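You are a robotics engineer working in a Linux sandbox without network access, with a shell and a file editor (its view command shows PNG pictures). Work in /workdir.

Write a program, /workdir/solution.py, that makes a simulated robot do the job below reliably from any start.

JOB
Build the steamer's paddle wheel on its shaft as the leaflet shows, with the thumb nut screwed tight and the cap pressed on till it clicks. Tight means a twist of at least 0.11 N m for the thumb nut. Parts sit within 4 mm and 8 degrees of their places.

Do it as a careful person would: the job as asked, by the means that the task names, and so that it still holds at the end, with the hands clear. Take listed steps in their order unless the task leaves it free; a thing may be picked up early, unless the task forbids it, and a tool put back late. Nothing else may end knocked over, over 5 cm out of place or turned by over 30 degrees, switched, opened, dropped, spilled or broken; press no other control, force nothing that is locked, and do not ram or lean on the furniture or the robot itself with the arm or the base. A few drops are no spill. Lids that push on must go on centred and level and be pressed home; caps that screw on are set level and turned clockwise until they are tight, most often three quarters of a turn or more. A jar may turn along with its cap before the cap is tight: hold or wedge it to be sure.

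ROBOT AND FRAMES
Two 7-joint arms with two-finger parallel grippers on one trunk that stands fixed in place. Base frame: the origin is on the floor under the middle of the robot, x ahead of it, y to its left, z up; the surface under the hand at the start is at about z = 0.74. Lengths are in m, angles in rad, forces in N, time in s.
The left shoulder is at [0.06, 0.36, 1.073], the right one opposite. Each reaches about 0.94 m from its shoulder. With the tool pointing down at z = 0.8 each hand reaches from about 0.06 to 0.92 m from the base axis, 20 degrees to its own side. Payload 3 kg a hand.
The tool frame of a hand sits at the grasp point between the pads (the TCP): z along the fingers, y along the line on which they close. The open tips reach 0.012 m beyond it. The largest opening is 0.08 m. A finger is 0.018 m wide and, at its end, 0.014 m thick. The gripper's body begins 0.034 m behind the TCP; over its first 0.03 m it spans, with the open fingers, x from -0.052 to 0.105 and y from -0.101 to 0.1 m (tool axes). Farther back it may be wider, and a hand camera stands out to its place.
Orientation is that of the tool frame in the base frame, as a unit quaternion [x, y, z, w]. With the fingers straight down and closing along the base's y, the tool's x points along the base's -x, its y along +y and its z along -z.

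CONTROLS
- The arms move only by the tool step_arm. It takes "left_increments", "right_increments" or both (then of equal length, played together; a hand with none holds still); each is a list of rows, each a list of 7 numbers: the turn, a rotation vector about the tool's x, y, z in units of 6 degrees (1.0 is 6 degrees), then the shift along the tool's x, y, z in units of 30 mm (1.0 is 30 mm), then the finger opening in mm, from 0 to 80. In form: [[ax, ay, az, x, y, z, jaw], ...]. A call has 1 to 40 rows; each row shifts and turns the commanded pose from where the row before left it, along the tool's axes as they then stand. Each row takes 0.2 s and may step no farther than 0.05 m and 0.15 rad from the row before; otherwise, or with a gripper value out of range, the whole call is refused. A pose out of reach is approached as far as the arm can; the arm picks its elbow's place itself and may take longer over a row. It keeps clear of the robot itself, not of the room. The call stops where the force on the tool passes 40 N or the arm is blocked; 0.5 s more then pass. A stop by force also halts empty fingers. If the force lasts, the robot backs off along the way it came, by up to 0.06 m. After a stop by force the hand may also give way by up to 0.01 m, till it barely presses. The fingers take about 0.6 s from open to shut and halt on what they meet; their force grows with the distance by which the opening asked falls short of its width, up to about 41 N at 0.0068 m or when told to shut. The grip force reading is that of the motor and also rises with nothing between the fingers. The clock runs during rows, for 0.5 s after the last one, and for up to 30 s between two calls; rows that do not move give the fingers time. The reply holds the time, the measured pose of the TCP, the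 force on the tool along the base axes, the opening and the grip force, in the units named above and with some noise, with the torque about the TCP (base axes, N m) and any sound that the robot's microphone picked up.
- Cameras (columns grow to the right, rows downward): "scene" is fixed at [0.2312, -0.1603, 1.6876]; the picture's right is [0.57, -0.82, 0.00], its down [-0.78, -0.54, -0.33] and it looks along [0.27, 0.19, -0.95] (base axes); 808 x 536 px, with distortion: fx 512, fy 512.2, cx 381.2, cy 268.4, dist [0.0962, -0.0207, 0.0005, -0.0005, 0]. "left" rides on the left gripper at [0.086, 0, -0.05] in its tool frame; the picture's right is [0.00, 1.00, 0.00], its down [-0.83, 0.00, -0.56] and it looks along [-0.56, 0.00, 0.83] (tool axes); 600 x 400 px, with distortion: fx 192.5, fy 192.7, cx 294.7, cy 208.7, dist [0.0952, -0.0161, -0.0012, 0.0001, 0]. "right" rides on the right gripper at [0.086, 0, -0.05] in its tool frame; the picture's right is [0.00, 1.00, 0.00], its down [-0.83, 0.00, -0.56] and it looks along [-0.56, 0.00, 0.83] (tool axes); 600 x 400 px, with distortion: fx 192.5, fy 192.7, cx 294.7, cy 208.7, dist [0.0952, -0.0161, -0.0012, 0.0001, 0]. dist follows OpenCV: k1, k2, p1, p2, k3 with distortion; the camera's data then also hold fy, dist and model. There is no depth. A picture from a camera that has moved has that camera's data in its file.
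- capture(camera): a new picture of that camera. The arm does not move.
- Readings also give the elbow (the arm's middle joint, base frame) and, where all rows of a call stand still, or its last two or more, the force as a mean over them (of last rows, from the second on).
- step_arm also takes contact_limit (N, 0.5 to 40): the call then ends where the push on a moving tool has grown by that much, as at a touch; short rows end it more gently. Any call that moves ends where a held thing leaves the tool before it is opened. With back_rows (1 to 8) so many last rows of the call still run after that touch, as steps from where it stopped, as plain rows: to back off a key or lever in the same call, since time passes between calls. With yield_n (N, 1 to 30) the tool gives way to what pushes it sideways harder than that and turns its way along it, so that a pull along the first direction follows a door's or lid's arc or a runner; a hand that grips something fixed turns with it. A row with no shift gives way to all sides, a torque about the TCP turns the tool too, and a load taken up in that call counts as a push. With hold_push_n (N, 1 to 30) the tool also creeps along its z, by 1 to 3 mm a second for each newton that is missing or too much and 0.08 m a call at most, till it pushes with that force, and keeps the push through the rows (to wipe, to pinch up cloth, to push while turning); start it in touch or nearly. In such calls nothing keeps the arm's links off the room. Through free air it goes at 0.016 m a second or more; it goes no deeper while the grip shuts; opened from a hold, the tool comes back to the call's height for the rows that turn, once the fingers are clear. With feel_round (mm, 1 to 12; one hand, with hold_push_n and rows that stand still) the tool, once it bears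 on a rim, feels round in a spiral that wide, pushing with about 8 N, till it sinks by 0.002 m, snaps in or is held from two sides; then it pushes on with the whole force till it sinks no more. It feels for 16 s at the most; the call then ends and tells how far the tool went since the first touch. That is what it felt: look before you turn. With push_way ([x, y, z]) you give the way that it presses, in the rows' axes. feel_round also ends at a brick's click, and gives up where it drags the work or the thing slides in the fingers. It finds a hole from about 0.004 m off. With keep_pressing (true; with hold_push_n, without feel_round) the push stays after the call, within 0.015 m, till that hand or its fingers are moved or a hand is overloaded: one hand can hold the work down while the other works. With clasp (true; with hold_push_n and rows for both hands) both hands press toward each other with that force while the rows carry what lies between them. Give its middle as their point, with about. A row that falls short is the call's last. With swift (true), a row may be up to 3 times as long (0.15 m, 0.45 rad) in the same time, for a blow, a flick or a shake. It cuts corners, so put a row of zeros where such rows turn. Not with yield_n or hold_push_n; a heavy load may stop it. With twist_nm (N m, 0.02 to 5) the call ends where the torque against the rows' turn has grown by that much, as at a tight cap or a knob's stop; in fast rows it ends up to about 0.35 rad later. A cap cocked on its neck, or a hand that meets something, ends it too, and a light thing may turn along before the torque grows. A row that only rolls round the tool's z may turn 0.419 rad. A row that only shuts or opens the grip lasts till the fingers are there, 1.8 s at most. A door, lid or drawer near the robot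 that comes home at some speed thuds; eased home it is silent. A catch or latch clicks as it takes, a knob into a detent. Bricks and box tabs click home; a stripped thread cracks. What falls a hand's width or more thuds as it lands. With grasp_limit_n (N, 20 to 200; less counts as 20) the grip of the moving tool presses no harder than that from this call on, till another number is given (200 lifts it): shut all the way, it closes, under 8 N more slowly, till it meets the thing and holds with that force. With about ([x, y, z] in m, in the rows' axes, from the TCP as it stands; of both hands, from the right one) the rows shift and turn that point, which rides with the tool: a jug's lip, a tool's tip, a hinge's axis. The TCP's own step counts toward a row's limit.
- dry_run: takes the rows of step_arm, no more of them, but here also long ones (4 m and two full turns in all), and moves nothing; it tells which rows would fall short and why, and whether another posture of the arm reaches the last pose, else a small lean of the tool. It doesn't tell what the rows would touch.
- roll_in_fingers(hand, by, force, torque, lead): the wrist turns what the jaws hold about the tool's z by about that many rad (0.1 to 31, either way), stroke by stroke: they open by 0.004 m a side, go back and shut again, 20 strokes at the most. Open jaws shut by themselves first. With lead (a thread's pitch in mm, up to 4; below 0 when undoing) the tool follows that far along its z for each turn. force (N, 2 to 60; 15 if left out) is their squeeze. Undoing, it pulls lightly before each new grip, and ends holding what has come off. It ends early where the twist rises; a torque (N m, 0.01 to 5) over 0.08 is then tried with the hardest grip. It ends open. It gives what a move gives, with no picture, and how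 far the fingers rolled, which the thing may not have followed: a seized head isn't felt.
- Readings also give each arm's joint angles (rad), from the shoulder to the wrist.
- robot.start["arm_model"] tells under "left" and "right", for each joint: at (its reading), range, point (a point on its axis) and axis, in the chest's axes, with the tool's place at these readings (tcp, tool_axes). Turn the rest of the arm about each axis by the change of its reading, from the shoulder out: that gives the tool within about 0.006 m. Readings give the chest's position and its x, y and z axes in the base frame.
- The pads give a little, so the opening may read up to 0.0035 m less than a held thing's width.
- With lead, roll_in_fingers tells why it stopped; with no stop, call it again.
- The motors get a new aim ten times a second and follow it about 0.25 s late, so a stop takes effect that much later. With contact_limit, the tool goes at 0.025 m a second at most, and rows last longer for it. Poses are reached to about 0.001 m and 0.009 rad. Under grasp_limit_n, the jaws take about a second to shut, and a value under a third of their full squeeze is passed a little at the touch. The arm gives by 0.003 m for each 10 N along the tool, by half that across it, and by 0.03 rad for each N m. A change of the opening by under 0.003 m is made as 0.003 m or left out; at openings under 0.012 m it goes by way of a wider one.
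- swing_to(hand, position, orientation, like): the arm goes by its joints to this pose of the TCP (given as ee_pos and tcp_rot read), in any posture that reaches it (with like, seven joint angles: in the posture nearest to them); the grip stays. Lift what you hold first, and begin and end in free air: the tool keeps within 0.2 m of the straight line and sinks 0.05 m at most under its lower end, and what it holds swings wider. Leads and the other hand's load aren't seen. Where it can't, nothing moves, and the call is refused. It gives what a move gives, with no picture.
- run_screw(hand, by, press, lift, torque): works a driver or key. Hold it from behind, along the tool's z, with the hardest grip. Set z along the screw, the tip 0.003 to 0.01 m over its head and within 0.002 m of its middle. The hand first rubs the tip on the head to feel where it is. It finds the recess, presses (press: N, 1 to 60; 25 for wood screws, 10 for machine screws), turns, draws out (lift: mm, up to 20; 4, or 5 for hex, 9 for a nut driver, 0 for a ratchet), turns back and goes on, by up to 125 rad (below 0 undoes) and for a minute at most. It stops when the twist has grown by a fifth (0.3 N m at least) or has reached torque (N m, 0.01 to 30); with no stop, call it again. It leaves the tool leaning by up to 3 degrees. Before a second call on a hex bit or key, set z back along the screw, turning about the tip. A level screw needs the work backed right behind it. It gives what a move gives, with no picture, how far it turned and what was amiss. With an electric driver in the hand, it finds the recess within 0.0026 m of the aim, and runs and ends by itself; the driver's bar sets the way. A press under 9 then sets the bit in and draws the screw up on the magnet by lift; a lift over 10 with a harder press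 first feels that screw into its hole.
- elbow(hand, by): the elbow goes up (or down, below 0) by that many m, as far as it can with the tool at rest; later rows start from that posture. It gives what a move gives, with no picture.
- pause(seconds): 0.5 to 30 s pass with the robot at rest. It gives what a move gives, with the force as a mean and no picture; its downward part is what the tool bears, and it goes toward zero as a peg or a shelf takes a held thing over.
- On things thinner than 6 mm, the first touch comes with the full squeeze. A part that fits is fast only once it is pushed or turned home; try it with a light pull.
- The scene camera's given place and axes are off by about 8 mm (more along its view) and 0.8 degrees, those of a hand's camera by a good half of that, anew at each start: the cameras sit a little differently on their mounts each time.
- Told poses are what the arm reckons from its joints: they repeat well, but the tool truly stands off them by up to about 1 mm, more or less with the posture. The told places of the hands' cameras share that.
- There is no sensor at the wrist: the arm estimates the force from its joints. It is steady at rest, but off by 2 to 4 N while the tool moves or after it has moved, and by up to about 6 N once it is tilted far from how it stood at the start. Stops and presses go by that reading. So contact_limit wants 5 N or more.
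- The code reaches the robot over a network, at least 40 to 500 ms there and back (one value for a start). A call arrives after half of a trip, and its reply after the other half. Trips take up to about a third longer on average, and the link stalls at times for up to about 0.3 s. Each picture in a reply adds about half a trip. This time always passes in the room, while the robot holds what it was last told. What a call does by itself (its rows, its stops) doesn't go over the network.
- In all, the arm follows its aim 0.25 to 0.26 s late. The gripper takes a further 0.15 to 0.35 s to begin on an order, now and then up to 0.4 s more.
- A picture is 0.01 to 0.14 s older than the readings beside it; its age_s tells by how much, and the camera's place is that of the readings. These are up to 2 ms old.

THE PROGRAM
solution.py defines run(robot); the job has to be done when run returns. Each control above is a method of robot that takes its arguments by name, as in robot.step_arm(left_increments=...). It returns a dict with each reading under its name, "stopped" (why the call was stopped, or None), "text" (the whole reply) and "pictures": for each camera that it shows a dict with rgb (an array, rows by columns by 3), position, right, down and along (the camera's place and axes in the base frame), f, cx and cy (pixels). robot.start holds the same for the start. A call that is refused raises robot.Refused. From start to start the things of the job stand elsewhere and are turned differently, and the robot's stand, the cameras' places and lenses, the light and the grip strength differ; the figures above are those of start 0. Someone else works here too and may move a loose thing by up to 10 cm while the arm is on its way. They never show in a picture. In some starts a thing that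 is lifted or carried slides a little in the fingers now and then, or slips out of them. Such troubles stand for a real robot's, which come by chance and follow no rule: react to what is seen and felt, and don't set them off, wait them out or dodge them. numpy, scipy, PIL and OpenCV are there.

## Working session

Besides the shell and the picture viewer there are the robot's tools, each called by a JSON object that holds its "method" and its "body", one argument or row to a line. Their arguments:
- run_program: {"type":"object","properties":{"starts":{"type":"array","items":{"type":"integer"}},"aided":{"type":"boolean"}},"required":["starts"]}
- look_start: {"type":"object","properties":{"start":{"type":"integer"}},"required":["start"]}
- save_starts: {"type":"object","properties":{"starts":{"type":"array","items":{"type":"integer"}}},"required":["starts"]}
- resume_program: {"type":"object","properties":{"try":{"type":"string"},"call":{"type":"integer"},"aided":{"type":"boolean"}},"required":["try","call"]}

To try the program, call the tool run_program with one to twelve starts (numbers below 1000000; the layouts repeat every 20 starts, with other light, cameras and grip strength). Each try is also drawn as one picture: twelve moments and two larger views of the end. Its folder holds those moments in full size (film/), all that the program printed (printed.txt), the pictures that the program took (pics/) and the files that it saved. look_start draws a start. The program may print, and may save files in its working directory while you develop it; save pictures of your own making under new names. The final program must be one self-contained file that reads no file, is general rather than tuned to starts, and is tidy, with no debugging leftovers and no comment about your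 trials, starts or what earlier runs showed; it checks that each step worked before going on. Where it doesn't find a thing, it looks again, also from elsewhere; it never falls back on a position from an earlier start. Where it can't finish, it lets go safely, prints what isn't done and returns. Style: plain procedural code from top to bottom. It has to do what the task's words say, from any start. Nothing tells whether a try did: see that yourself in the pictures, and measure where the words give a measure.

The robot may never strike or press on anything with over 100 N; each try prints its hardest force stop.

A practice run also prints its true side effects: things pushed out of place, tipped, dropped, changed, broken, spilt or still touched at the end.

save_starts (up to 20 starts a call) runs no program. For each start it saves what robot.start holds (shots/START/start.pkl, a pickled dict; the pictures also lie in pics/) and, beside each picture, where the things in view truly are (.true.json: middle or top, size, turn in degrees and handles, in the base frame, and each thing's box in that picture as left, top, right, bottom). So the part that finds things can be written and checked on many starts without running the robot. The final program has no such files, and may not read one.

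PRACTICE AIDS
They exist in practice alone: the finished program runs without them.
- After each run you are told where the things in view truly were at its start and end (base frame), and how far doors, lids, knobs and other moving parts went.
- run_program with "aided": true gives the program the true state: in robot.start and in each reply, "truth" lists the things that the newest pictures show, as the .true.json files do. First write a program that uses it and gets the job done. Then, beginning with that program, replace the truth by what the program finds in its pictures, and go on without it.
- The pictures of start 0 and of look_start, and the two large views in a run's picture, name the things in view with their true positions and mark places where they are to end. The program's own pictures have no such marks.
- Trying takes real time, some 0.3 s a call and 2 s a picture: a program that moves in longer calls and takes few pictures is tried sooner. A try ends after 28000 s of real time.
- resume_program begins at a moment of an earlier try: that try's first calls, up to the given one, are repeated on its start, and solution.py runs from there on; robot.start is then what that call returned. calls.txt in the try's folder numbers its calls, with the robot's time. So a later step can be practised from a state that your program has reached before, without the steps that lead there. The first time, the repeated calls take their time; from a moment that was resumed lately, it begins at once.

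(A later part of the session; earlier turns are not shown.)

View /workdir/w/a.png

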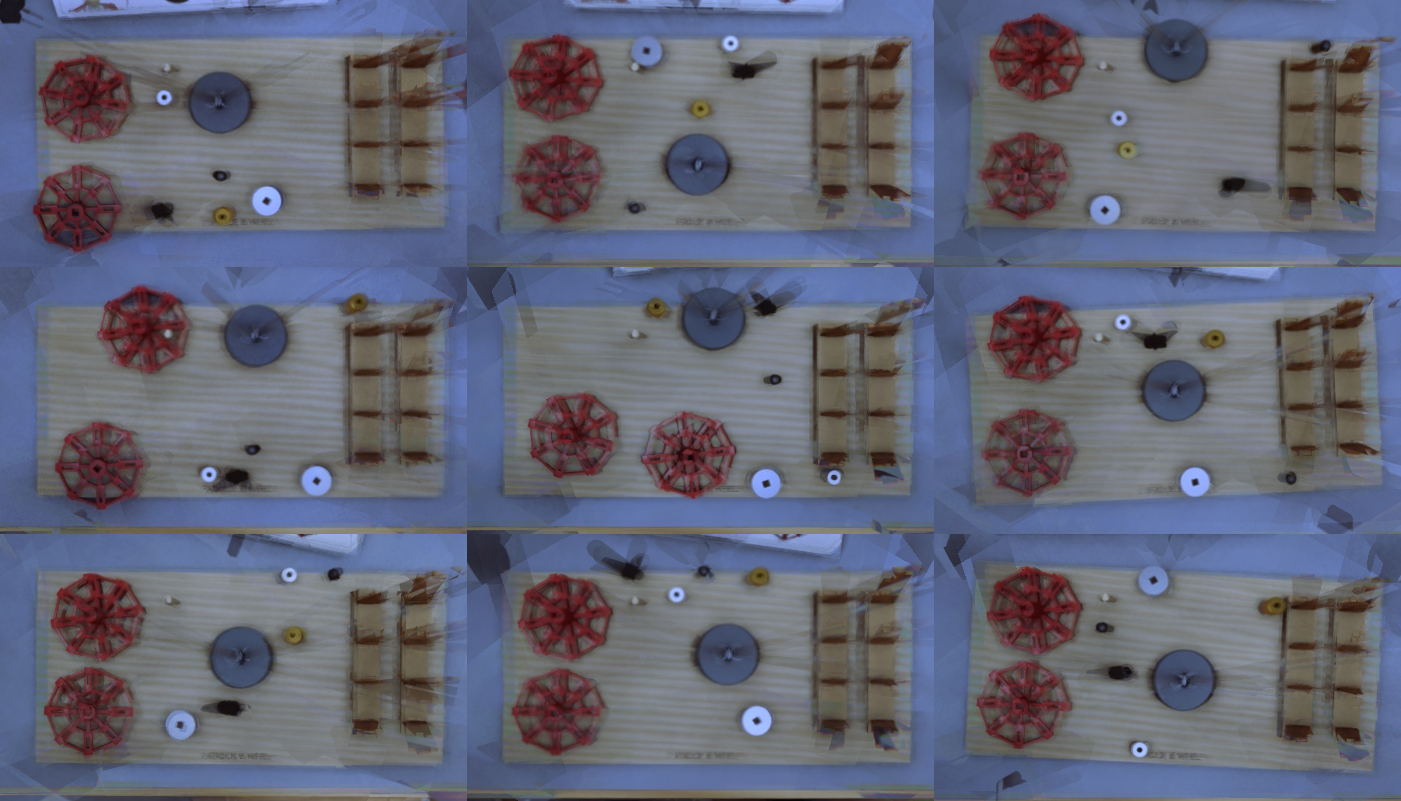

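```bash
cd /workdir; ls; ls w; wc -l w/p*.py; cat w/p1_geom.py
```

```text
pics
runs
shots
solution.py
start0
w
a.png
b.png
c.png
dev.py
grid.py
io_.py
m0.png
m1.py
m12.png
m16.png
m2.py
m3.py
m4.png
m8.png
main_probe.py
mk.py
mont.py
mount7.pkl
n14.png
n8.png
off.py
p1_geom.py
p2_fit.py
p3_move.py
p4_plan.py
p5_find.py
p6_job.py
probe_lib.py
surveys.pkl
t1.py
t10.py
t11.py
t12.py
t13.py
t14.py
t15.py
t16.py
t17.py
t18.py
t19.py
t2.py
t20.py
t21.py
t22.py
t23.py
t24.py
t25.py
t26.py
t27.py
t3.py
t4.py
t5.py
t6.py
t7.py
t8.py
t9.py
vis.py
  182 w/p1_geom.py
  235 w/p2_fit.py
  135 w/p3_move.py
   81 w/p4_plan.py
   75 w/p5_find.py
  193 w/p6_job.py
   26 w/probe_lib.py
  927 total
import cv2
import numpy as np
from scipy.spatial import cKDTree
from scipy.spatial.transform import Rotation

MM = 0.001
DEG = np.pi / 180


# ---------------------------------------------------------------- poses

def frame(p=(0, 0, 0), yaw=0.0):
    """An upright pose as a 4 x 4 matrix."""
    pose = np.eye(4)
    pose[:2, :2] = [[np.cos(yaw), -np.sin(yaw)], [np.sin(yaw), np.cos(yaw)]]
    pose[:3, 3] = p
    return pose


def twist(v):
    """The pose that shifts by v[:3] and turns by the rotation vector v[3:]."""
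    pose = frame(v[:3])
    pose[:3, :3] = Rotation.from_rotvec(v[3:]).as_matrix()
    return pose


def untwist(pose):
    return np.r_[pose[:3, 3], Rotation.from_matrix(pose[:3, :3]).as_rotvec()]


def inv(pose):
    return np.linalg.inv(pose)


def apply(pose, points):
    return np.asarray(points) @ pose[:3, :3].T + pose[:3, 3]


def raised(pose, height):
    return frame((0, 0, height)) @ pose


def yaw_of(pose):
    return np.arctan2(pose[1, 0], pose[0, 0])


def tilt_of(pose):
    return np.arccos(np.clip(pose[2, 2], -1, 1))


def wrap(angle, period=2 * np.pi):
    return (angle + period / 2) % period - period / 2


def unit(v):
    return v / np.maximum(np.linalg.norm(v, axis=-1, keepdims=True), 1e-12)


# ---------------------------------------------------------------- shapes of the parts (mm)

def loft(*levels, smooth=False):
    """A convex solid through counter-clockwise outlines, each at its height: its face planes and its edges."""
    rings = [np.c_[outline, np.full(len(outline), z)] * MM for outline, z in levels]
    sides = [unit(np.cross(np.roll(a, -1, 0) - a, b - a)) for a, b in zip(rings, rings[1:])]
    up = np.tile([0, 0, 1.0], (len(rings[0]), 1))
    faces = [-up] + sides + [up]
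    planes = [np.c_[side, -(side * ring).sum(1)] for side, ring in zip(sides, rings)]
    edges = []
    for ring, below, above in zip(rings, faces, faces[1:]):
        edges += [(*edge, False) for edge in zip(ring, np.roll(ring, -1, 0), above, below)]
    for a, b, side in zip(rings, rings[1:], sides):
        edges += [(*edge, smooth) for edge in zip(a, b, np.roll(side, 1, 0), side)]
    return {"planes": np.vstack(planes + [[0, 0, 1, -rings[-1][0, 2]], [0, 0, -1, rings[0][0, 2]]]), "edges": edges}


def oblong(x0, x1, y0, y1, yaw=0.0):
    return np.array([[x0, y0], [x1, y0], [x1, y1], [x0, y1]]) @ frame(yaw=yaw)[:2, :2].T


def circle(radius, count=32):
    angles = np.arange(count) * 2 * np.pi / count
    return radius * (1 + 3.3 / count ** 2) * np.c_[np.cos(angles), np.sin(angles)]


def box(x0, x1, y0, y1, z0, z1, yaw=0.0):
    return loft((oblong(x0, x1, y0, y1, yaw), z0), (oblong(x0, x1, y0, y1, yaw), z1))


def drum(radius, z0, z1, bevel=None):
    """A round solid; bevel gives the radius and height at which a chamfer on top of it ends."""
    levels = [(radius, z0), (radius, z1)] + [bevel] * bool(bevel)
    return loft(*[(circle(r), z) for r, z in levels], smooth=True)


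def mouth(outline, z):
    """The edges of a hole in a top face."""
    a = np.c_[outline, np.full(len(outline), z)] * MM
    up = np.array([0, 0, 1.0])
    return [(p, q, up, unit(np.cross(up, q - p)), False) for p, q in zip(a, np.roll(a, -1, 0))]


def shape(solids, holes=(), step=1.0):
    """A union of convex solids, with points strung along the edges that are not buried in it."""
    rows = []
    for p, q, n1, n2, smooth in [e for s in solids for e in s["edges"]] + list(holes):
        count = max(1, round(np.linalg.norm(q - p) / (step * MM)))
        for t in (np.arange(count) + 0.5) / count:
            rows.append(np.r_[p + t * (q - p), unit(q - p), n1, n2, smooth, np.linalg.norm(q - p) / count])
    rows = np.array(rows)
    model = {"planes": np.vstack([s["planes"] for s in solids]),
             "first": np.cumsum([0] + [len(s["planes"]) for s in solids[:-1]])}
    keep = np.ones(len(rows), bool)
    if len(solids) > 1:
        p, n1, n2 = rows[:, :3], rows[:, 6:9], rows[:, 9:12]
        own = np.arange(len(rows)) < len(rows) - sum(
            max(1, round(np.linalg.norm(e[1] - e[0]) / (step * MM))) for e in holes)
        cos = (n1 * n2).sum(1, keepdims=True)
        for way in (unit(n1 + n2), unit(n1 - cos * n2) - 0.3 * n2, unit(n2 - cos * n1) - 0.3 * n1):
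            depth = (p + 5e-5 * way) @ model["planes"][:, :3].T + model["planes"][:, 3]
            buried = (np.maximum.reduceat(depth, model["first"], 1) < 0).any(1)
            keep &= ~(buried & own & (rows[:, 12] == 0))
    rows = rows[keep]
    model.update(point=rows[:, :3], along=rows[:, 3:6], n1=rows[:, 6:9], n2=rows[:, 9:12],
                 smooth=rows[:, 12] > 0, span=rows[:, 13], hole=np.zeros(len(rows), bool))
    if len(solids) > 1:
        model["hole"] = ~own[keep]
    return model


def joined(pieces):
    """One shape out of several, each at its pose."""
    models = []
    for kind, pose in pieces:
        model = dict(SHAPES[kind], point=apply(pose, SHAPES[kind]["point"]), planes=SHAPES[kind]["planes"] @ inv(pose))
        model.update({key: model[key] @ pose[:3, :3].T for key in ("along", "n1", "n2")})
        model["first"] = model["first"] + sum(len(m["planes"]) for m in models)
        models.append(model)
    return {key: np.concatenate([m[key] for m in models]) for key in models[0]}


def rim_shape():
    solids = [drum(12.5, 0, 18)]
    for yaw in np.arange(8) * np.pi / 4:
        solids += [box(30, 39.8, -6.4, 6.4, 0, 6, yaw), box(56.2, 67, -6.4, 6.4, 0, 6, yaw),
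                   box(30, 67, 2.7, 6.4, 0, 6, yaw), box(30, 67, -6.4, -2.7, 0, 6, yaw),
                   box(11, 31, -2.95, 2.95, 0.6, 5.4, yaw),
                   box(57.15, 61.15, -22.5, 22.5, 0.6, 5.4, yaw + np.pi / 8),
                   box(29.45, 33.35, -9, 9, 0.6, 5.4, yaw + np.pi / 8)]
    return shape(solids, mouth(oblong(-5.1, 5.1, -5.1, 5.1), 18), 1.5)


def pad_shape():
    """A fingertip's black pad, without the edges that its rubber bumps and the finger break."""
    pad = box(-8.65, 8.65, 0, 9.35, -6.9, 8.4)
    pad["edges"] = [e for e in pad["edges"] if e[0][1] != e[1][1] or (e[0][1] > 0 and e[0][2] != e[1][2])]
    return shape([pad], step=0.5)


SQUARE = oblong(-4.85, 4.85, -4.85, 4.85)
TAB, TAB_END = oblong(-8, 8, -2.5, 2.5), oblong(-6.75, 6.75, -1.25, 1.25)
SHAPES = {
    "stand": shape([drum(45, 0, 12.3, (43.3, 14)), drum(12, 14, 26), drum(3.75, 122, 156.2, (3, 157)),
                    loft((SQUARE, 26), (SQUARE, 119.7), (0.78 * SQUARE, 122))]),
    "shaft": shape([drum(3.75, 122, 156.2, (3, 157)), loft((SQUARE, 100), (SQUARE, 119.7), (0.78 * SQUARE, 122))]),
    "rim": rim_shape(),
    "paddle": shape([box(-17, 17, -2.5, 2.5, 6, 66), loft((TAB_END, 0), (TAB, 2), (TAB, 70), (TAB_END, 72))]),
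    "sleeve": shape([drum(11, 0, 48)], mouth(circle(7.35), 48)),
    "pulley": shape([drum(22, 0, 1), drum(18, 1, 11), drum(22, 11, 12)], mouth(oblong(-5.1, 5.1, -5.1, 5.1), 12)),
    "collar": shape([drum(11, 0, 10)], mouth(circle(4.15), 10)),
    "nut": shape([drum(8.6, 0, 4.5), drum(13, 4.5, 13.2, (12.2, 14))], mouth(circle(4.15), 14)),
    "cap": shape([drum(8, 0, 11.5, (6.4, 15))]),
    "board": shape([box(-150, 150, -310, 310, -6, 0)], step=4),
    "peg": shape([drum(6, 0, 20)]),
    "rack": shape([box(-120, 120, -20, 20, 0, 8)], step=4),
    "pad": pad_shape(),
    "finger": shape([box(-9, 9, 0, 14, -8, 9), loft((oblong(-11, 11, 0, 27), -36), (oblong(-9, 9, 0, 16), 0))],
                    step=3),
    "palm": shape([box(-32, 32, -102, 102, -110, -34)], step=20),
}
RACK_PLACES = [frame((x, y, 2 * MM), np.pi / 2) for y in (-0.262, -0.19) for x in (-0.08, -0.02, 0.04, 0.1)]
FITTINGS = [("peg", frame((0.1, 0.11, 0))), ("rack", frame((0.01, -0.19, 0))), ("rack", frame((0.01, -0.262, 0)))]
SHAPES["kit"] = joined([("board", frame()), FITTINGS[0]] + [("paddle", place) for place in RACK_PLACES])
```

```bash
cd /workdir; cat w/p2_fit.py w/p3_move.py
```

```text
# ---------------------------------------------------------------- cameras and the fitting of shapes

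EYE = twist([0.086, 0, -0.05, 0, -0.5968, 0]) @ frame(yaw=np.pi / 2)
MOUNT = {}


def make_view(hand, picture, tool=None, gap=0.08):
    """A picture with its camera's told pose, its lens, and the pose of the tool that carries it."""
    told = frame(picture["position"])
    axes = np.array([picture["right"], picture["down"], picture["along"]], float).T
    told[:3, :3] = Rotation.from_matrix(axes).as_matrix()
    rgb = np.asarray(picture["rgb"])
    lens = np.array([[picture["f"], 0, picture["cx"]], [0, picture["fy"], picture["cy"]], [0, 0, 1.0]])
    return {"hand": hand, "told": told, "lens": lens, "dist": np.array(picture["dist"], float), "rgb": rgb,
            "smooth": cv2.GaussianBlur(rgb.astype(np.float32), (0, 0), 0.5), "tool": tool, "gap": gap,
            "slack": np.eye(4), "bias": 0.0}


def camera_of(view):
    return view["told"] @ MOUNT.get(view["hand"], np.eye(4)) @ view["slack"]


def project(view, points):
    """Pixels of points that are given in the camera's frame."""
    k1, k2, p1, p2 = view["dist"][:4]
    depth = np.maximum(points[..., 2], 1e-4)
    x, y = points[..., 0] / depth, points[..., 1] / depth
    rr = x * x + y * y
    near = np.minimum(rr, 3.5)
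    gain = 1 + k1 * near + k2 * near * near
    u = x * gain + 2 * p1 * x * y + p2 * (near + 2 * x * x)
    v = y * gain + 2 * p2 * x * y + p1 * (near + 2 * y * y)
    lens = view["lens"]
    return np.stack([lens[0, 0] * u + lens[0, 2], lens[1, 1] * v + lens[1, 2]], -1)


def pixels(view, points):
    return project(view, apply(inv(camera_of(view)), points))


def sample(image, uv):
    flat = uv.reshape(-1, 2).astype(np.float32)
    count = len(flat)
    flat = np.vstack([flat, np.zeros((-count % 1024, 2), np.float32)]).reshape(-1, 1024, 2)
    values = cv2.remap(image, flat, None, cv2.INTER_CUBIC, borderMode=cv2.BORDER_REPLICATE)
    return values.reshape(flat.shape[0] * 1024, -1)[:count].reshape(uv.shape[:-1] + (-1,))


def hidden(model, pose, eye, points, margin=-1e-4):
    """Which points the shape, grown by the margin, hides from the eye."""
    eye, points = apply(inv(pose), eye), apply(inv(pose), points)
    low, high = model["point"].min(0), model["point"].max(0)
    aside = np.linalg.norm(np.cross(unit(points - eye), (low + high) / 2 - eye), axis=1)
    near = aside < np.linalg.norm(high - low) / 2 + 2 * max(margin, 0)
    normals, offsets = model["planes"][:, :3], model["planes"][:, 3] - margin
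    at_point = (points[near] @ normals.T + offsets).astype(np.float32)
    at_eye = (normals @ eye + offsets).astype(np.float32)
    with np.errstate(divide="ignore", invalid="ignore"):
        cut = at_point / (at_point - at_eye)
    enter = np.maximum.reduceat(np.where(at_point > 0, np.where(at_eye > 0, 2, cut), 0), model["first"], 1)
    leave = np.minimum.reduceat(np.where((at_eye > 0) & (at_point <= 0), cut, 1), model["first"], 1)
    near[near] = (enter < leave).any(1)
    return near


def hand_blocks(view):
    """The fingers and the body of the camera's own hand, as things that hide others."""
    if view["tool"] is None:
        return []
    half = view["gap"] / 2
    return [(SHAPES["finger"], view["tool"] @ frame(yaw=turn) @ frame((0, half, 0))) for turn in (0, np.pi)] + [
        (SHAPES["palm"], view["tool"])]


def item(kind, pose, free=(5, 5, 0, 0, 0, 0), hand=None):
    """A part at a pose, in the base frame or in a hand's; free tells how well that is known (mm and degrees)."""
    return loosen({"kind": kind, "pose": pose.copy(), "hand": hand}, *free)


def loosen(thing, *free):
    thing["free"] = np.maximum(np.array(free, float), 1e-4) * np.repeat([MM, DEG], 3)
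    return thing


def placed(thing, view):
    if not thing["hand"]:
        return thing["pose"]
    return camera_of(view) @ inv(EYE @ MOUNT.get(view["hand"], np.eye(4))) @ thing["pose"]


def visible_edges(view, things, blocks=(), margin=1.5 * MM, apart=2.0):
    """The edge points of the things that the view shows clear of other edges."""
    camera = camera_of(view)
    eye, back = camera[:3, 3], inv(camera)
    height, width = view["rgb"].shape[:2]
    poses = [placed(t, view) for t in things]
    found = []
    for number, (thing, pose) in enumerate(zip(things, poses)):
        model = SHAPES[thing["kind"]]
        sight = unit(apply(inv(pose), eye) - model["point"])
        face1, face2 = (model["n1"] * sight).sum(1), (model["n2"] * sight).sum(1)
        outline = (face1 > 0) != (face2 > 0)
        shown = np.where(model["smooth"], outline, (face1 > 0) | (face2 > 0))
        index = np.flatnonzero(np.where(model["hole"], face1 > 0.15, shown))
        local = apply(back @ pose, model["point"][index])
        uv = project(view, local)
        inside = (local[:, 2] > 0.02) & (uv > 8).all(1) & (uv < [width - 9, height - 9]).all(1)
        index = index[inside]
        for other, other_pose in zip(things, poses):
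            if len(index):
                index = index[~hidden(SHAPES[other["kind"]], other_pose, eye, apply(pose, model["point"][index]))]
        for block, block_pose in list(blocks) + hand_blocks(view) * (thing["kind"] != "pad"):
            if len(index):
                index = index[~hidden(block, block_pose, eye, apply(pose, model["point"][index]), margin)]
        point = model["point"][index]
        uv = project(view, apply(back @ pose, point))
        run = project(view, apply(back @ pose, point + model["along"][index] * model["span"][index, None])) - uv
        found.append((np.full(len(index), number), point, uv, unit(run) @ [[0, 1], [-1, 0]],
                      np.linalg.norm(run, axis=1), (outline | model["hole"])[index]))
    owner, point, uv, normal, length, outline = (np.concatenate(c) for c in zip(*found))
    keep = np.ones(len(uv), bool)
    if apart and len(uv):
        run = normal @ [[0, -1], [1, 0]] * length[:, None]
        for these, rivals in ((outline, outline), (~outline, slice(None))):
            tree = cKDTree(np.vstack([(uv + share * run)[rivals] for share in (-1 / 3, 0, 1 / 3)]))
            for offset in np.r_[np.arange(1.0, apart + 0.01, 0.5), -np.arange(1.0, apart + 0.01, 0.5)]:
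                keep[these] &= tree.query((uv + offset * normal)[these])[0] > 0.5
    return {"owner": owner[keep], "point": point[keep], "uv": uv[keep], "normal": normal[keep],
            "length": np.minimum(length[keep], 2.5)}


def find_edges(view, edges, reach):
    """For each edge point the picture's edge nearby: its pixel, its contrast and its side of brightness."""
    steps = np.arange(-reach - 1, reach + 1.01, 0.5)
    normal = edges["normal"]
    line = edges["uv"][:, None] + steps[:, None] * normal[:, None]
    along = normal @ [[0, -1], [1, 0]]
    colour = sum(sample(view["smooth"], line + s * along[:, None]) for s in (-0.8, 0, 0.8)) / 3
    change = colour[:, 2:] - colour[:, :-2]
    slope = np.linalg.norm(change, axis=2)
    peak = (slope[:, 1:-1] >= slope[:, :-2]) & (slope[:, 1:-1] > slope[:, 2:])
    liking = peak * slope[:, 1:-1] * np.exp(-(steps[2:-2] / reach) ** 2)
    rows, best = np.arange(len(slope)), liking.argmax(1) + 1
    before, top, after = slope[rows, best - 1], slope[rows, best], slope[rows, best + 1]
    offset = steps[best + 1] + 0.25 * np.clip((after - before) / np.maximum(2 * top - before - after, 1e-6), -1, 1)
    contrast = top * (liking.max(1) > 0)
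    return edges["uv"] + offset[:, None] * normal, contrast, np.sign(change[rows, best].sum(1))


def fit(views, things, blocks=(), reaches=(4, 2.5, 1.5, 1.5), mount=None, slack=(0.1, 0.02)):
    """Moves the things till their edges lie on those in the pictures, by robust least squares.

    With mount (mm, degrees) the cameras' seats are adjusted too; slack is each view's own error.
    Each thing gets a "match", the share of its visible edges that the pictures bear out.
    """
    hands = sorted({v["hand"] for v in views})
    held = np.array([[bool(t["hand"])] for t in things])
    at_mount = 6 * len(things)
    at_view = at_mount + 6 * len(hands)
    scale = np.repeat([MM, DEG], 3)
    spread = np.concatenate(
        [t["free"] for t in things] + [np.repeat(mount or (1e-4, 1e-4), 3) * scale] * len(hands)
        + [np.r_[np.repeat(slack if len(views) > 1 else (1e-4, 1e-4), 3) * scale, 0.3]] * len(views))
    moved = np.concatenate([np.zeros(at_view)] + [np.r_[untwist(v["slack"]), v["bias"]] for v in views])
    for reach in reaches:
        seen = [visible_edges(v, things, blocks, margin=(mount or (1.5,))[0] * MM) for v in views]
        pairs = [(n, v, e, *find_edges(v, e, reach)) for n, (v, e) in enumerate(zip(views, seen)) if len(e["uv"])]
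        for _ in range(4):
            system, pull = np.diag(spread ** -2), -moved / spread ** 2
            good, total = np.zeros(len(things)), np.zeros(len(things))
            for number, view, edges, target, contrast, side in pairs:
                back = inv(camera_of(view))
                to_camera = np.array([back @ placed(t, view) for t in things])[edges["owner"]]
                local = np.einsum("nij,nj->ni", to_camera[:, :3, :3], edges["point"]) + to_camera[:, :3, 3]
                uv, normal = project(view, local), edges["normal"]
                rate = np.stack([((project(view, local + d) - uv) * normal).sum(1) for d in np.eye(3) * 1e-6], 1) / 1e-6
                miss = ((target - uv) * normal).sum(1) - view["bias"] * side
                weight = edges["length"] * np.clip((contrast - 2) / 8, 0, 1) / (1 + (miss / (0.25 * reach)) ** 2)
                slopes = np.zeros((len(uv), len(spread)))
                own = np.einsum("nij,ni->nj", to_camera[:, :3, :3], rate)
                columns = 6 * edges["owner"][:, None] + np.arange(6)
                slopes[np.arange(len(uv))[:, None], columns] = np.c_[own, np.cross(edges["point"], own)]
                by_camera = -np.c_[rate, np.cross(local, rate)]
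                first = at_mount + 6 * hands.index(view["hand"])
                slopes[:, first:first + 6] = by_camera
                slopes[:, at_view + 7 * number:at_view + 7 * number + 7] = np.c_[by_camera * ~held[edges["owner"]], side]
                system += slopes.T @ (slopes * weight[:, None])
                pull += slopes.T @ (weight * miss)
                np.add.at(total, edges["owner"], edges["length"])
                np.add.at(good, edges["owner"], edges["length"] * (contrast > 4) * (np.abs(miss) < 0.6))
            change = spread * np.linalg.solve(system * np.outer(spread, spread), pull * spread)
            moved += change
            for n, thing in enumerate(things):
                thing["pose"] = thing["pose"] @ twist(change[6 * n:6 * n + 6])
            for n, hand in enumerate(hands):
                MOUNT[hand] = MOUNT.get(hand, np.eye(4)) @ twist(change[at_mount + 6 * n:at_mount + 6 * n + 6])
            for n, view in enumerate(views):
                view["slack"] = view["slack"] @ twist(change[at_view + 7 * n:at_view + 7 * n + 6])
                view["bias"] += change[at_view + 7 * n + 6]
    doubt = spread * np.sqrt(np.diag(np.linalg.inv(system * np.outer(spread, spread))))
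    for n, thing in enumerate(things):
        thing.update(match=good[n] / max(total[n], 1), seen=total[n], doubt=doubt[6 * n:6 * n + 6])


def span(half, step):
    count = int(half / step + 0.5)
    return np.arange(-count, count + 1) * step


def search(views, thing, x=(0,), y=(0,), z=(0,), yaw=(0,), blocks=(), blur=0.8):
    """Tries a grid of shifts (mm) and turns (degrees) and leaves the thing where the pictures' edges agree most."""
    shifts = np.stack(np.meshgrid(x, y, z), -1).reshape(-1, 3) * MM
    scores = np.zeros((len(yaw), len(shifts)))
    for view in views:
        gx, gy = (cv2.Sobel(view["smooth"], -1, *d, scale=0.125) for d in ((1, 0), (0, 1)))
        tensor = cv2.GaussianBlur(np.dstack([(gx * gx).sum(2), (gx * gy).sum(2), (gy * gy).sum(2)]), (0, 0), blur)
        for row, turn in enumerate(yaw):
            turned = dict(thing, pose=thing["pose"] @ frame(yaw=turn * DEG))
            edges = visible_edges(view, [turned], blocks, apart=0)
            if len(edges["uv"]) < 10:
                continue
            pick = np.unique(np.linspace(0, len(edges["uv"]) - 1, 350).astype(int))
            points = apply(frame(yaw=turn * DEG), edges["point"][pick]) + shifts[:, None]
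            uv = project(view, apply(inv(camera_of(view)) @ placed(thing, view), points))
            xx, xy, yy = np.moveaxis(sample(tensor, uv), -1, 0)
            nx, ny = edges["normal"][pick].T
            across = np.sqrt(np.maximum(xx * nx * nx + 2 * xy * nx * ny + yy * ny * ny, 0))
            along = np.sqrt(np.maximum(xx + yy - across ** 2, 0))
            length = edges["length"][pick]
            scores[row] += ((across - along) / (across + along + 8)) @ length / length.sum()
    row, column = np.unravel_index(scores.argmax(), scores.shape)
    thing["pose"] = thing["pose"] @ frame(shifts[column], yaw[row] * DEG)
    return scores.max() / len(views)


# ---------------------------------------------------------------- the arms

ARM = {}
HANDS = ("left", "right")
SIDE = {"left": 1, "right": -1}


class Unfinished(Exception):
    """A step of the job cannot be done."""


def wake(robot):
    start = robot.start
    chest = frame(start["chest position"])
    ARM.update(robot=robot, reading=start)
    for hand in HANDS:
        model = start["arm_model"][hand]
        rest = frame(model["tcp"])
        rest[:3, :3] = Rotation.from_matrix(np.array(model["tool_axes"]).T).as_matrix()
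        ARM[hand] = {"aim": tool_of(hand), "jaw": 80.0, "rest": chest @ rest, "at": np.array(model["at"]),
                     "range": np.array(model["range"]), "axis": unit(np.array(model["axis"])),
                     "point": apply(chest, model["point"]), "load": None}


def tool_of(hand):
    pose = frame(ARM["reading"][hand + "_ee_pos"])
    pose[:3, :3] = Rotation.from_quat(ARM["reading"][hand + "_tcp_rot"]).as_matrix()
    return pose


def gap_of(hand):
    return ARM["reading"][hand + "_finger_gap"]


def pointing(p, yaw, lean=0.0):
    """A tool pose, fingers down, facing along yaw with the camera behind; lean lowers the camera's side."""
    return frame(p, yaw) @ twist([0, 0, 0, 0, np.pi - lean, 0])


def forward(hand, angles):
    """The tool's pose at these joint angles, and its rates with each of them."""
    arm = ARM[hand]
    turns = Rotation.from_rotvec(arm["axis"] * (angles - arm["at"])[:, None]).as_matrix()
    pose, link, axes, points = np.eye(4), np.eye(4), [], []
    for turn, axis, point in zip(turns, arm["axis"], arm["point"]):
        axes.append(pose[:3, :3] @ axis)
        points.append(apply(pose, point))
        link[:3, :3], link[:3, 3] = turn, point - turn @ point
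        pose = pose @ link
    pose = pose @ arm["rest"]
    return pose, np.vstack([np.cross(axes, pose[:3, 3] - points).T, np.array(axes).T])


def posture(hand, goal):
    """Joint angles that reach the goal with the elbow up and well within their ranges, or None."""
    arm = ARM[hand]
    low, high = arm["range"].T
    offset = goal[:3, 3] - arm["point"][0]
    angles = np.array([np.arctan2(offset[1], offset[0]) * arm["axis"][0, 2], 0.3, 0, 1.9, 0, 0.9, 0])
    pose, rates = forward(hand, angles)
    roll = untwist(inv(pose) @ frame() @ np.block([[goal[:3, :3], pose[:3, 3:]], [np.zeros(3), 1]]))[5]
    angles[6] = roll * np.sign(rates[3:, 6] @ pose[:3, 2])
    moving = [0, 1, 3, 4, 5, 6]
    for _ in range(40):
        pose, rates = forward(hand, angles)
        miss = np.r_[goal[:3, 3] - pose[:3, 3], Rotation.from_matrix(goal[:3, :3] @ pose[:3, :3].T).as_rotvec()]
        if np.abs(miss).max() < 5e-4:
            middle = (low[6] + high[6]) / 2
            angles[6] = middle + wrap(angles[6] - middle)
            roomy = (angles > low + 0.15).all() and (angles < high - 0.15).all()
            return angles if roomy and angles[3] > 0.75 else None
        rates = rates[:, moving]
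        change = rates.T @ np.linalg.solve(rates @ rates.T + 1e-4 * np.eye(6), miss)
        angles[moving] += change / max(1, np.abs(change).max() / 0.4)
    return None


def strain(angles):
    """How awkward a posture is: stretched, or with the wrist nearly straight or rolled far."""
    return (max(0, 1.3 - angles[3]) * 3) ** 2 + (max(0, 0.45 - angles[5]) * 2) ** 2 + 0.3 * angles[4] ** 2


def call(control, hand, **options):
    """Runs one of the robot's own routines; the hand's aim is afterwards where it stands."""
    ARM["reading"] = reply = getattr(ARM["robot"], control)(hand=hand, **options)
    ARM[hand]["aim"] = tool_of(hand)
    return reply


def glide(hand, goal=None, jaw=None, pace=0.035, rest=0, **options):
    """Moves the tool along a straight line. Returns why it was stopped, or None."""
    arm = ARM[hand]
    start = arm["aim"]
    goal = start if goal is None else goal
    arm["jaw"] = arm["jaw"] if jaw is None else float(jaw)
    turn, shift = untwist(inv(start) @ goal)[3:], goal[:3, 3] - start[:3, 3]
    count = min(40 - rest, int(max(np.linalg.norm(shift) / pace, np.linalg.norm(turn) / 0.12)) + 1)
    rows = []
    for n in range(count):
        axes = start[:3, :3] @ Rotation.from_rotvec(turn * n / count).as_matrix()
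        rows.append([*(turn / count / (6 * DEG)), *(axes.T @ shift / count / 0.03), arm["jaw"]])
    rows = [[float(x) for x in row] for row in rows] + [[0] * 6 + [arm["jaw"]]] * rest
    ARM["reading"] = reply = ARM["robot"].step_arm(**{hand + "_increments": rows}, **options)
    miss = untwist(inv(goal) @ tool_of(hand))
    lost = reply["stopped"] or "hold_push_n" in options or np.abs(miss / np.repeat([3 * MM, 2 * DEG], 3)).max() > 1
    arm["aim"] = tool_of(hand) if lost else goal @ twist(miss * 0.5)
    return reply["stopped"]


def swing(hand, goal):
    """Goes through free air by the joints, into the elbow-up posture."""
    angles = posture(hand, goal)
    if angles is None:
        raise Unfinished(f"the {hand} hand cannot reach {np.round(goal[:3, 3], 3)}")
    call("swing_to", hand, position=goal[:3, 3].tolist(), like=angles.tolist(),
         orientation=Rotation.from_matrix(goal[:3, :3]).as_quat().tolist())


def look(hand):
    """A new picture from the hand's camera, placed by the same readings that the moves go by."""
    view = make_view(hand, ARM["robot"].capture(camera=hand)["pictures"][hand], gap=gap_of(hand))
    view["tool"] = view["told"] @ inv(EYE)
    view["tool"][:3, 3] = tool_of(hand)[:3, 3]
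    view["told"] = view["tool"] @ EYE
    return view


def viewpoint(target, distance, yaw, lean):
    """The tool pose from which the hand's camera has the target in the middle of its picture."""
    pose = pointing((0, 0, 0), yaw, lean)
    eye = pose @ EYE
    pose[:3, 3] = np.asarray(target) - distance * eye[:3, 2] - eye[:3, 3]
    return pose
```

```bash
cd /workdir; cat w/p4_plan.py w/p5_find.py
```

```text
# ---------------------------------------------------------------- room for the hand

BOARD_Z = 0.749
FREE_Z = BOARD_Z + 0.18
WORLD = {"board": item("board", frame((0.7, 0, BOARD_Z))), "fixed": [], "parts": [], "built": [], "wheel": None}
BODY = [(-32, 32, -102, 102, -100, -34), (-52, 0, -20, 20, -100, -45), (30, 110, -26, 26, -85, -33),
        (-55, 55, -55, 55, -200, -100), (-95, 95, -95, 95, -300, -200)]
LEAFLET = np.array([(0.18 + 0.4 * h, y, h) for h in np.arange(0, 0.28, 0.015) for y in span(0.35, 0.015)])


def hand_boxes(jaw):
    """The low and high corners of the boxes that hold the hand, in the tool's frame."""
    finger = [(-9, 9, jaw / 2, jaw / 2 + 15, -10, 12), (-11, 11, jaw / 2, jaw / 2 + 27, -36, -10)]
    boxes = np.array(BODY + finger + [(x0, x1, -y1, -y0, z0, z1) for x0, x1, y0, y1, z0, z1 in finger]) * MM
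    return boxes[:, 0::2], boxes[:, 1::2]


def obstacles(but=()):
    """Points on everything that stands on the board, and on the leaflet behind it."""
    clouds = [apply(WORLD["board"]["pose"], LEAFLET)]
    for thing in WORLD["fixed"] + WORLD["parts"] + [WORLD["wheel"]] * bool(WORLD["wheel"]):
        if not thing["hand"] and not any(thing is other for other in but):
            clouds.append(apply(thing["pose"], SHAPES[thing["kind"]]["point"]))
    points = np.vstack(clouds)
    return points[np.unique(np.round(points / (4 * MM)), axis=0, return_index=True)[1]]


def room(pose, jaw, points):
    """How far the hand at this pose is from the nearest of the points, and its body from the board."""
    low, high = hand_boxes(jaw)
    local = apply(inv(pose), points)
    local = local[(np.abs(local[:, :2]) < 0.15).all(1), None]
    gaps = np.linalg.norm(np.maximum(np.maximum(low - local, local - high), 0), axis=2)
    lowest = pose[2, 3] + np.minimum(low * pose[2, :3], high * pose[2, :3]).sum(1)
    return min(gaps.min(initial=0.04), lowest[:len(BODY)].min() - BOARD_Z)


def effort(hand, pose, jaw, points):
    """How bad a pose is to work at; infinite where it is out of reach or has no room."""
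    clear = room(pose, jaw, points)
    angles = posture(hand, pose) if clear > 2.5 * MM else None
    if angles is None or posture(hand, raised(pose, max(0.04, FREE_Z + 0.06 - pose[2, 3]))) is None:
        return np.inf
    return strain(angles) + (max(0, 0.018 - clear) / 0.007) ** 2 + 0.03 * (angles[6] + np.pi / 4) ** 2


def hanging(hand, pose):
    """How far the hand and its load reach below the TCP."""
    load = ARM[hand]["load"]
    points = np.array([[0, 0, 0.015], [0.11, 0, -0.033]])
    if load:
        points = np.vstack([points, apply(load["pose"], SHAPES[load["kind"]]["point"])])
    return -(points @ pose[2, :3]).min()


def travel(hand, goal, jaw=None):
    """Goes up, across in the free air over the board, and down to the goal."""
    start, ends = ARM[hand]["aim"], []
    for extra in np.arange(0, 0.1, 0.015):
        ends = [raised(p, max(0, FREE_Z + extra + hanging(hand, p) - p[2, 3])) for p in (start, goal)]
        first, last = (posture(hand, p) for p in ends)
        if first is None or last is None:
            break
        way = [forward(hand, first + t * (last - first))[0] for t in np.linspace(0.1, 0.9, 7)]
        leaflet = apply(WORLD["board"]["pose"], LEAFLET)
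        if all(p[2, 3] - hanging(hand, p) > FREE_Z - 0.004 and room(p, 80, leaflet) > 0.005 for p in way):
            break
    if ends[0][2, 3] > start[2, 3] + 2 * MM:
        glide(hand, ends[0], pace=0.045)
    swing(hand, ends[1])
    return glide(hand, goal, jaw)


def take_turn(hand):
    """Parks the other hand out of this one's way."""
    ARM["busy"], other = hand, HANDS[hand == "left"]
    berth = pointing((0.36, 0.42 * SIDE[other], 1.05), 0)
    if np.linalg.norm(tool_of(other)[:3, 3] - berth[:3, 3]) > 0.02:
        travel(other, berth)


# ---------------------------------------------------------------- finding the things

def plan_view(views, x, y, z):
    """The views' colours on a level grid; NaN where a view does not show it."""
    points = np.dstack([*np.meshgrid(x, y, indexing="ij"), np.full((len(x), len(y)), z)])
    colours = []
    for view in views:
        uv = pixels(view, points)
        height, width = view["rgb"].shape[:2]
        shown = (uv > 2).all(2) & (uv < [width - 3, height - 3]).all(2)
        colours.append(np.where(shown[..., None], np.maximum(sample(view["smooth"], uv), 0) + 2, np.nan))
    return np.array(colours)


def find_board(views):
    """The wooden board: the oblong that is warmer in colour than the table round it."""
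    step = 0.004
    x, y = np.arange(0.25, 0.95, step), np.arange(-0.55, 0.6, step)
    colours = plan_view(views, x, y, BOARD_Z)
    warmth = np.log(colours[..., :2].mean(3) / colours[..., 2])
    wood = np.nansum(np.sign(warmth - np.nanpercentile(warmth, 25, axis=(1, 2), keepdims=True) - 0.25), 0)
    guesses = []
    for yaw in span(24, 1.5) * DEG:
        grid = np.dstack(np.meshgrid(span(0.3, step), span(0.4, step), indexing="ij")) @ frame(yaw=yaw)[:2, :2]
        outside = (np.abs(grid) - [0.15, 0.31]).max(2)
        score = cv2.filter2D(wood, -1, np.sign(-outside) * (outside < 0.04), borderType=cv2.BORDER_CONSTANT)
        i, j = np.unravel_index(score.argmax(), score.shape)
        guesses.append((score.max(), x[i], y[j], yaw))
    _, x, y, yaw = max(guesses)
    board = item("board", frame((x, y, BOARD_Z), yaw), (5, 5, 0.3, 0, 0, 2))
    fit(views, [board], reaches=(14, 10, 6), mount=(4, 0.5))
    MOUNT.clear()
    return board


def view_from(hand, target, distance, yaw, lean):
    """A view of the target from the reachable side that is nearest to the one asked for."""
    points = obstacles()
    poses = [(viewpoint(target, distance, yaw + turn, lean), turn) for turn in span(180, 15) * DEG]
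    costs = [effort(hand, pose, 80, points) + 3 * abs(turn) for pose, turn in poses]
    travel(hand, poses[np.argmin(costs)][0])
    return look(hand)


def calibrate(views, board):
    """Finds how each camera sits on its hand, from the board with its racked paddles and from the open fingertips."""
    fit(views, [board], reaches=(20, 14, 10, 6), mount=(5, 0.5), slack=(0.4, 0.03))
    board["kind"] = "kit"
    pads = [item("pad", frame(yaw=turn) @ frame((0, 0.04, 0)), (0,) * 6, "each") for turn in (0, np.pi)]
    for reaches, marks in (((8, 6, 5, 4, 3), []), ((5, 4, 3), pads), ((2, 2, 1.5), pads)):
        board["pose"][2, 3] = BOARD_Z
        fit(views, [board] + marks, reaches=reaches, mount=(5, 0.5), slack=(0.5, 0.05))


def survey():
    """Looks the board over with both hands, and finds how their cameras sit."""
    views = []
    for hand in sorted(HANDS, key=lambda h: SIDE[h] * tool_of(h)[1, 3]):
        travel(hand, viewpoint((0.62, 0.03 + 0.25 * SIDE[hand], BOARD_Z), 0.4, 0, -22 * DEG))
        views.append(look(hand))
    board = WORLD["board"] = find_board(views)
    for hand in ("right", "left"):
        take_turn(hand)
        for x, y, yaw, lean in ((0.04, 0.17, 0, -22), (0, 0.05, 70, -5), (-0.02, 0.17, 150, -15)):
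            target = apply(board["pose"], (x, y * SIDE[hand], 0))
            views.append(view_from(hand, target, 0.29, -yaw * SIDE[hand] * DEG, lean * DEG))
    calibrate(views, board)
    WORLD["fixed"] = [item(kind, board["pose"] @ place) for kind, place in FITTINGS]
    return views


def rest_height(kind):
    return np.clip(WORLD["wheel"]["pose"][2, 3], BOARD_Z - 2 * MM, BOARD_Z + 2 * MM) + 2 * MM * (kind == "paddle")
```

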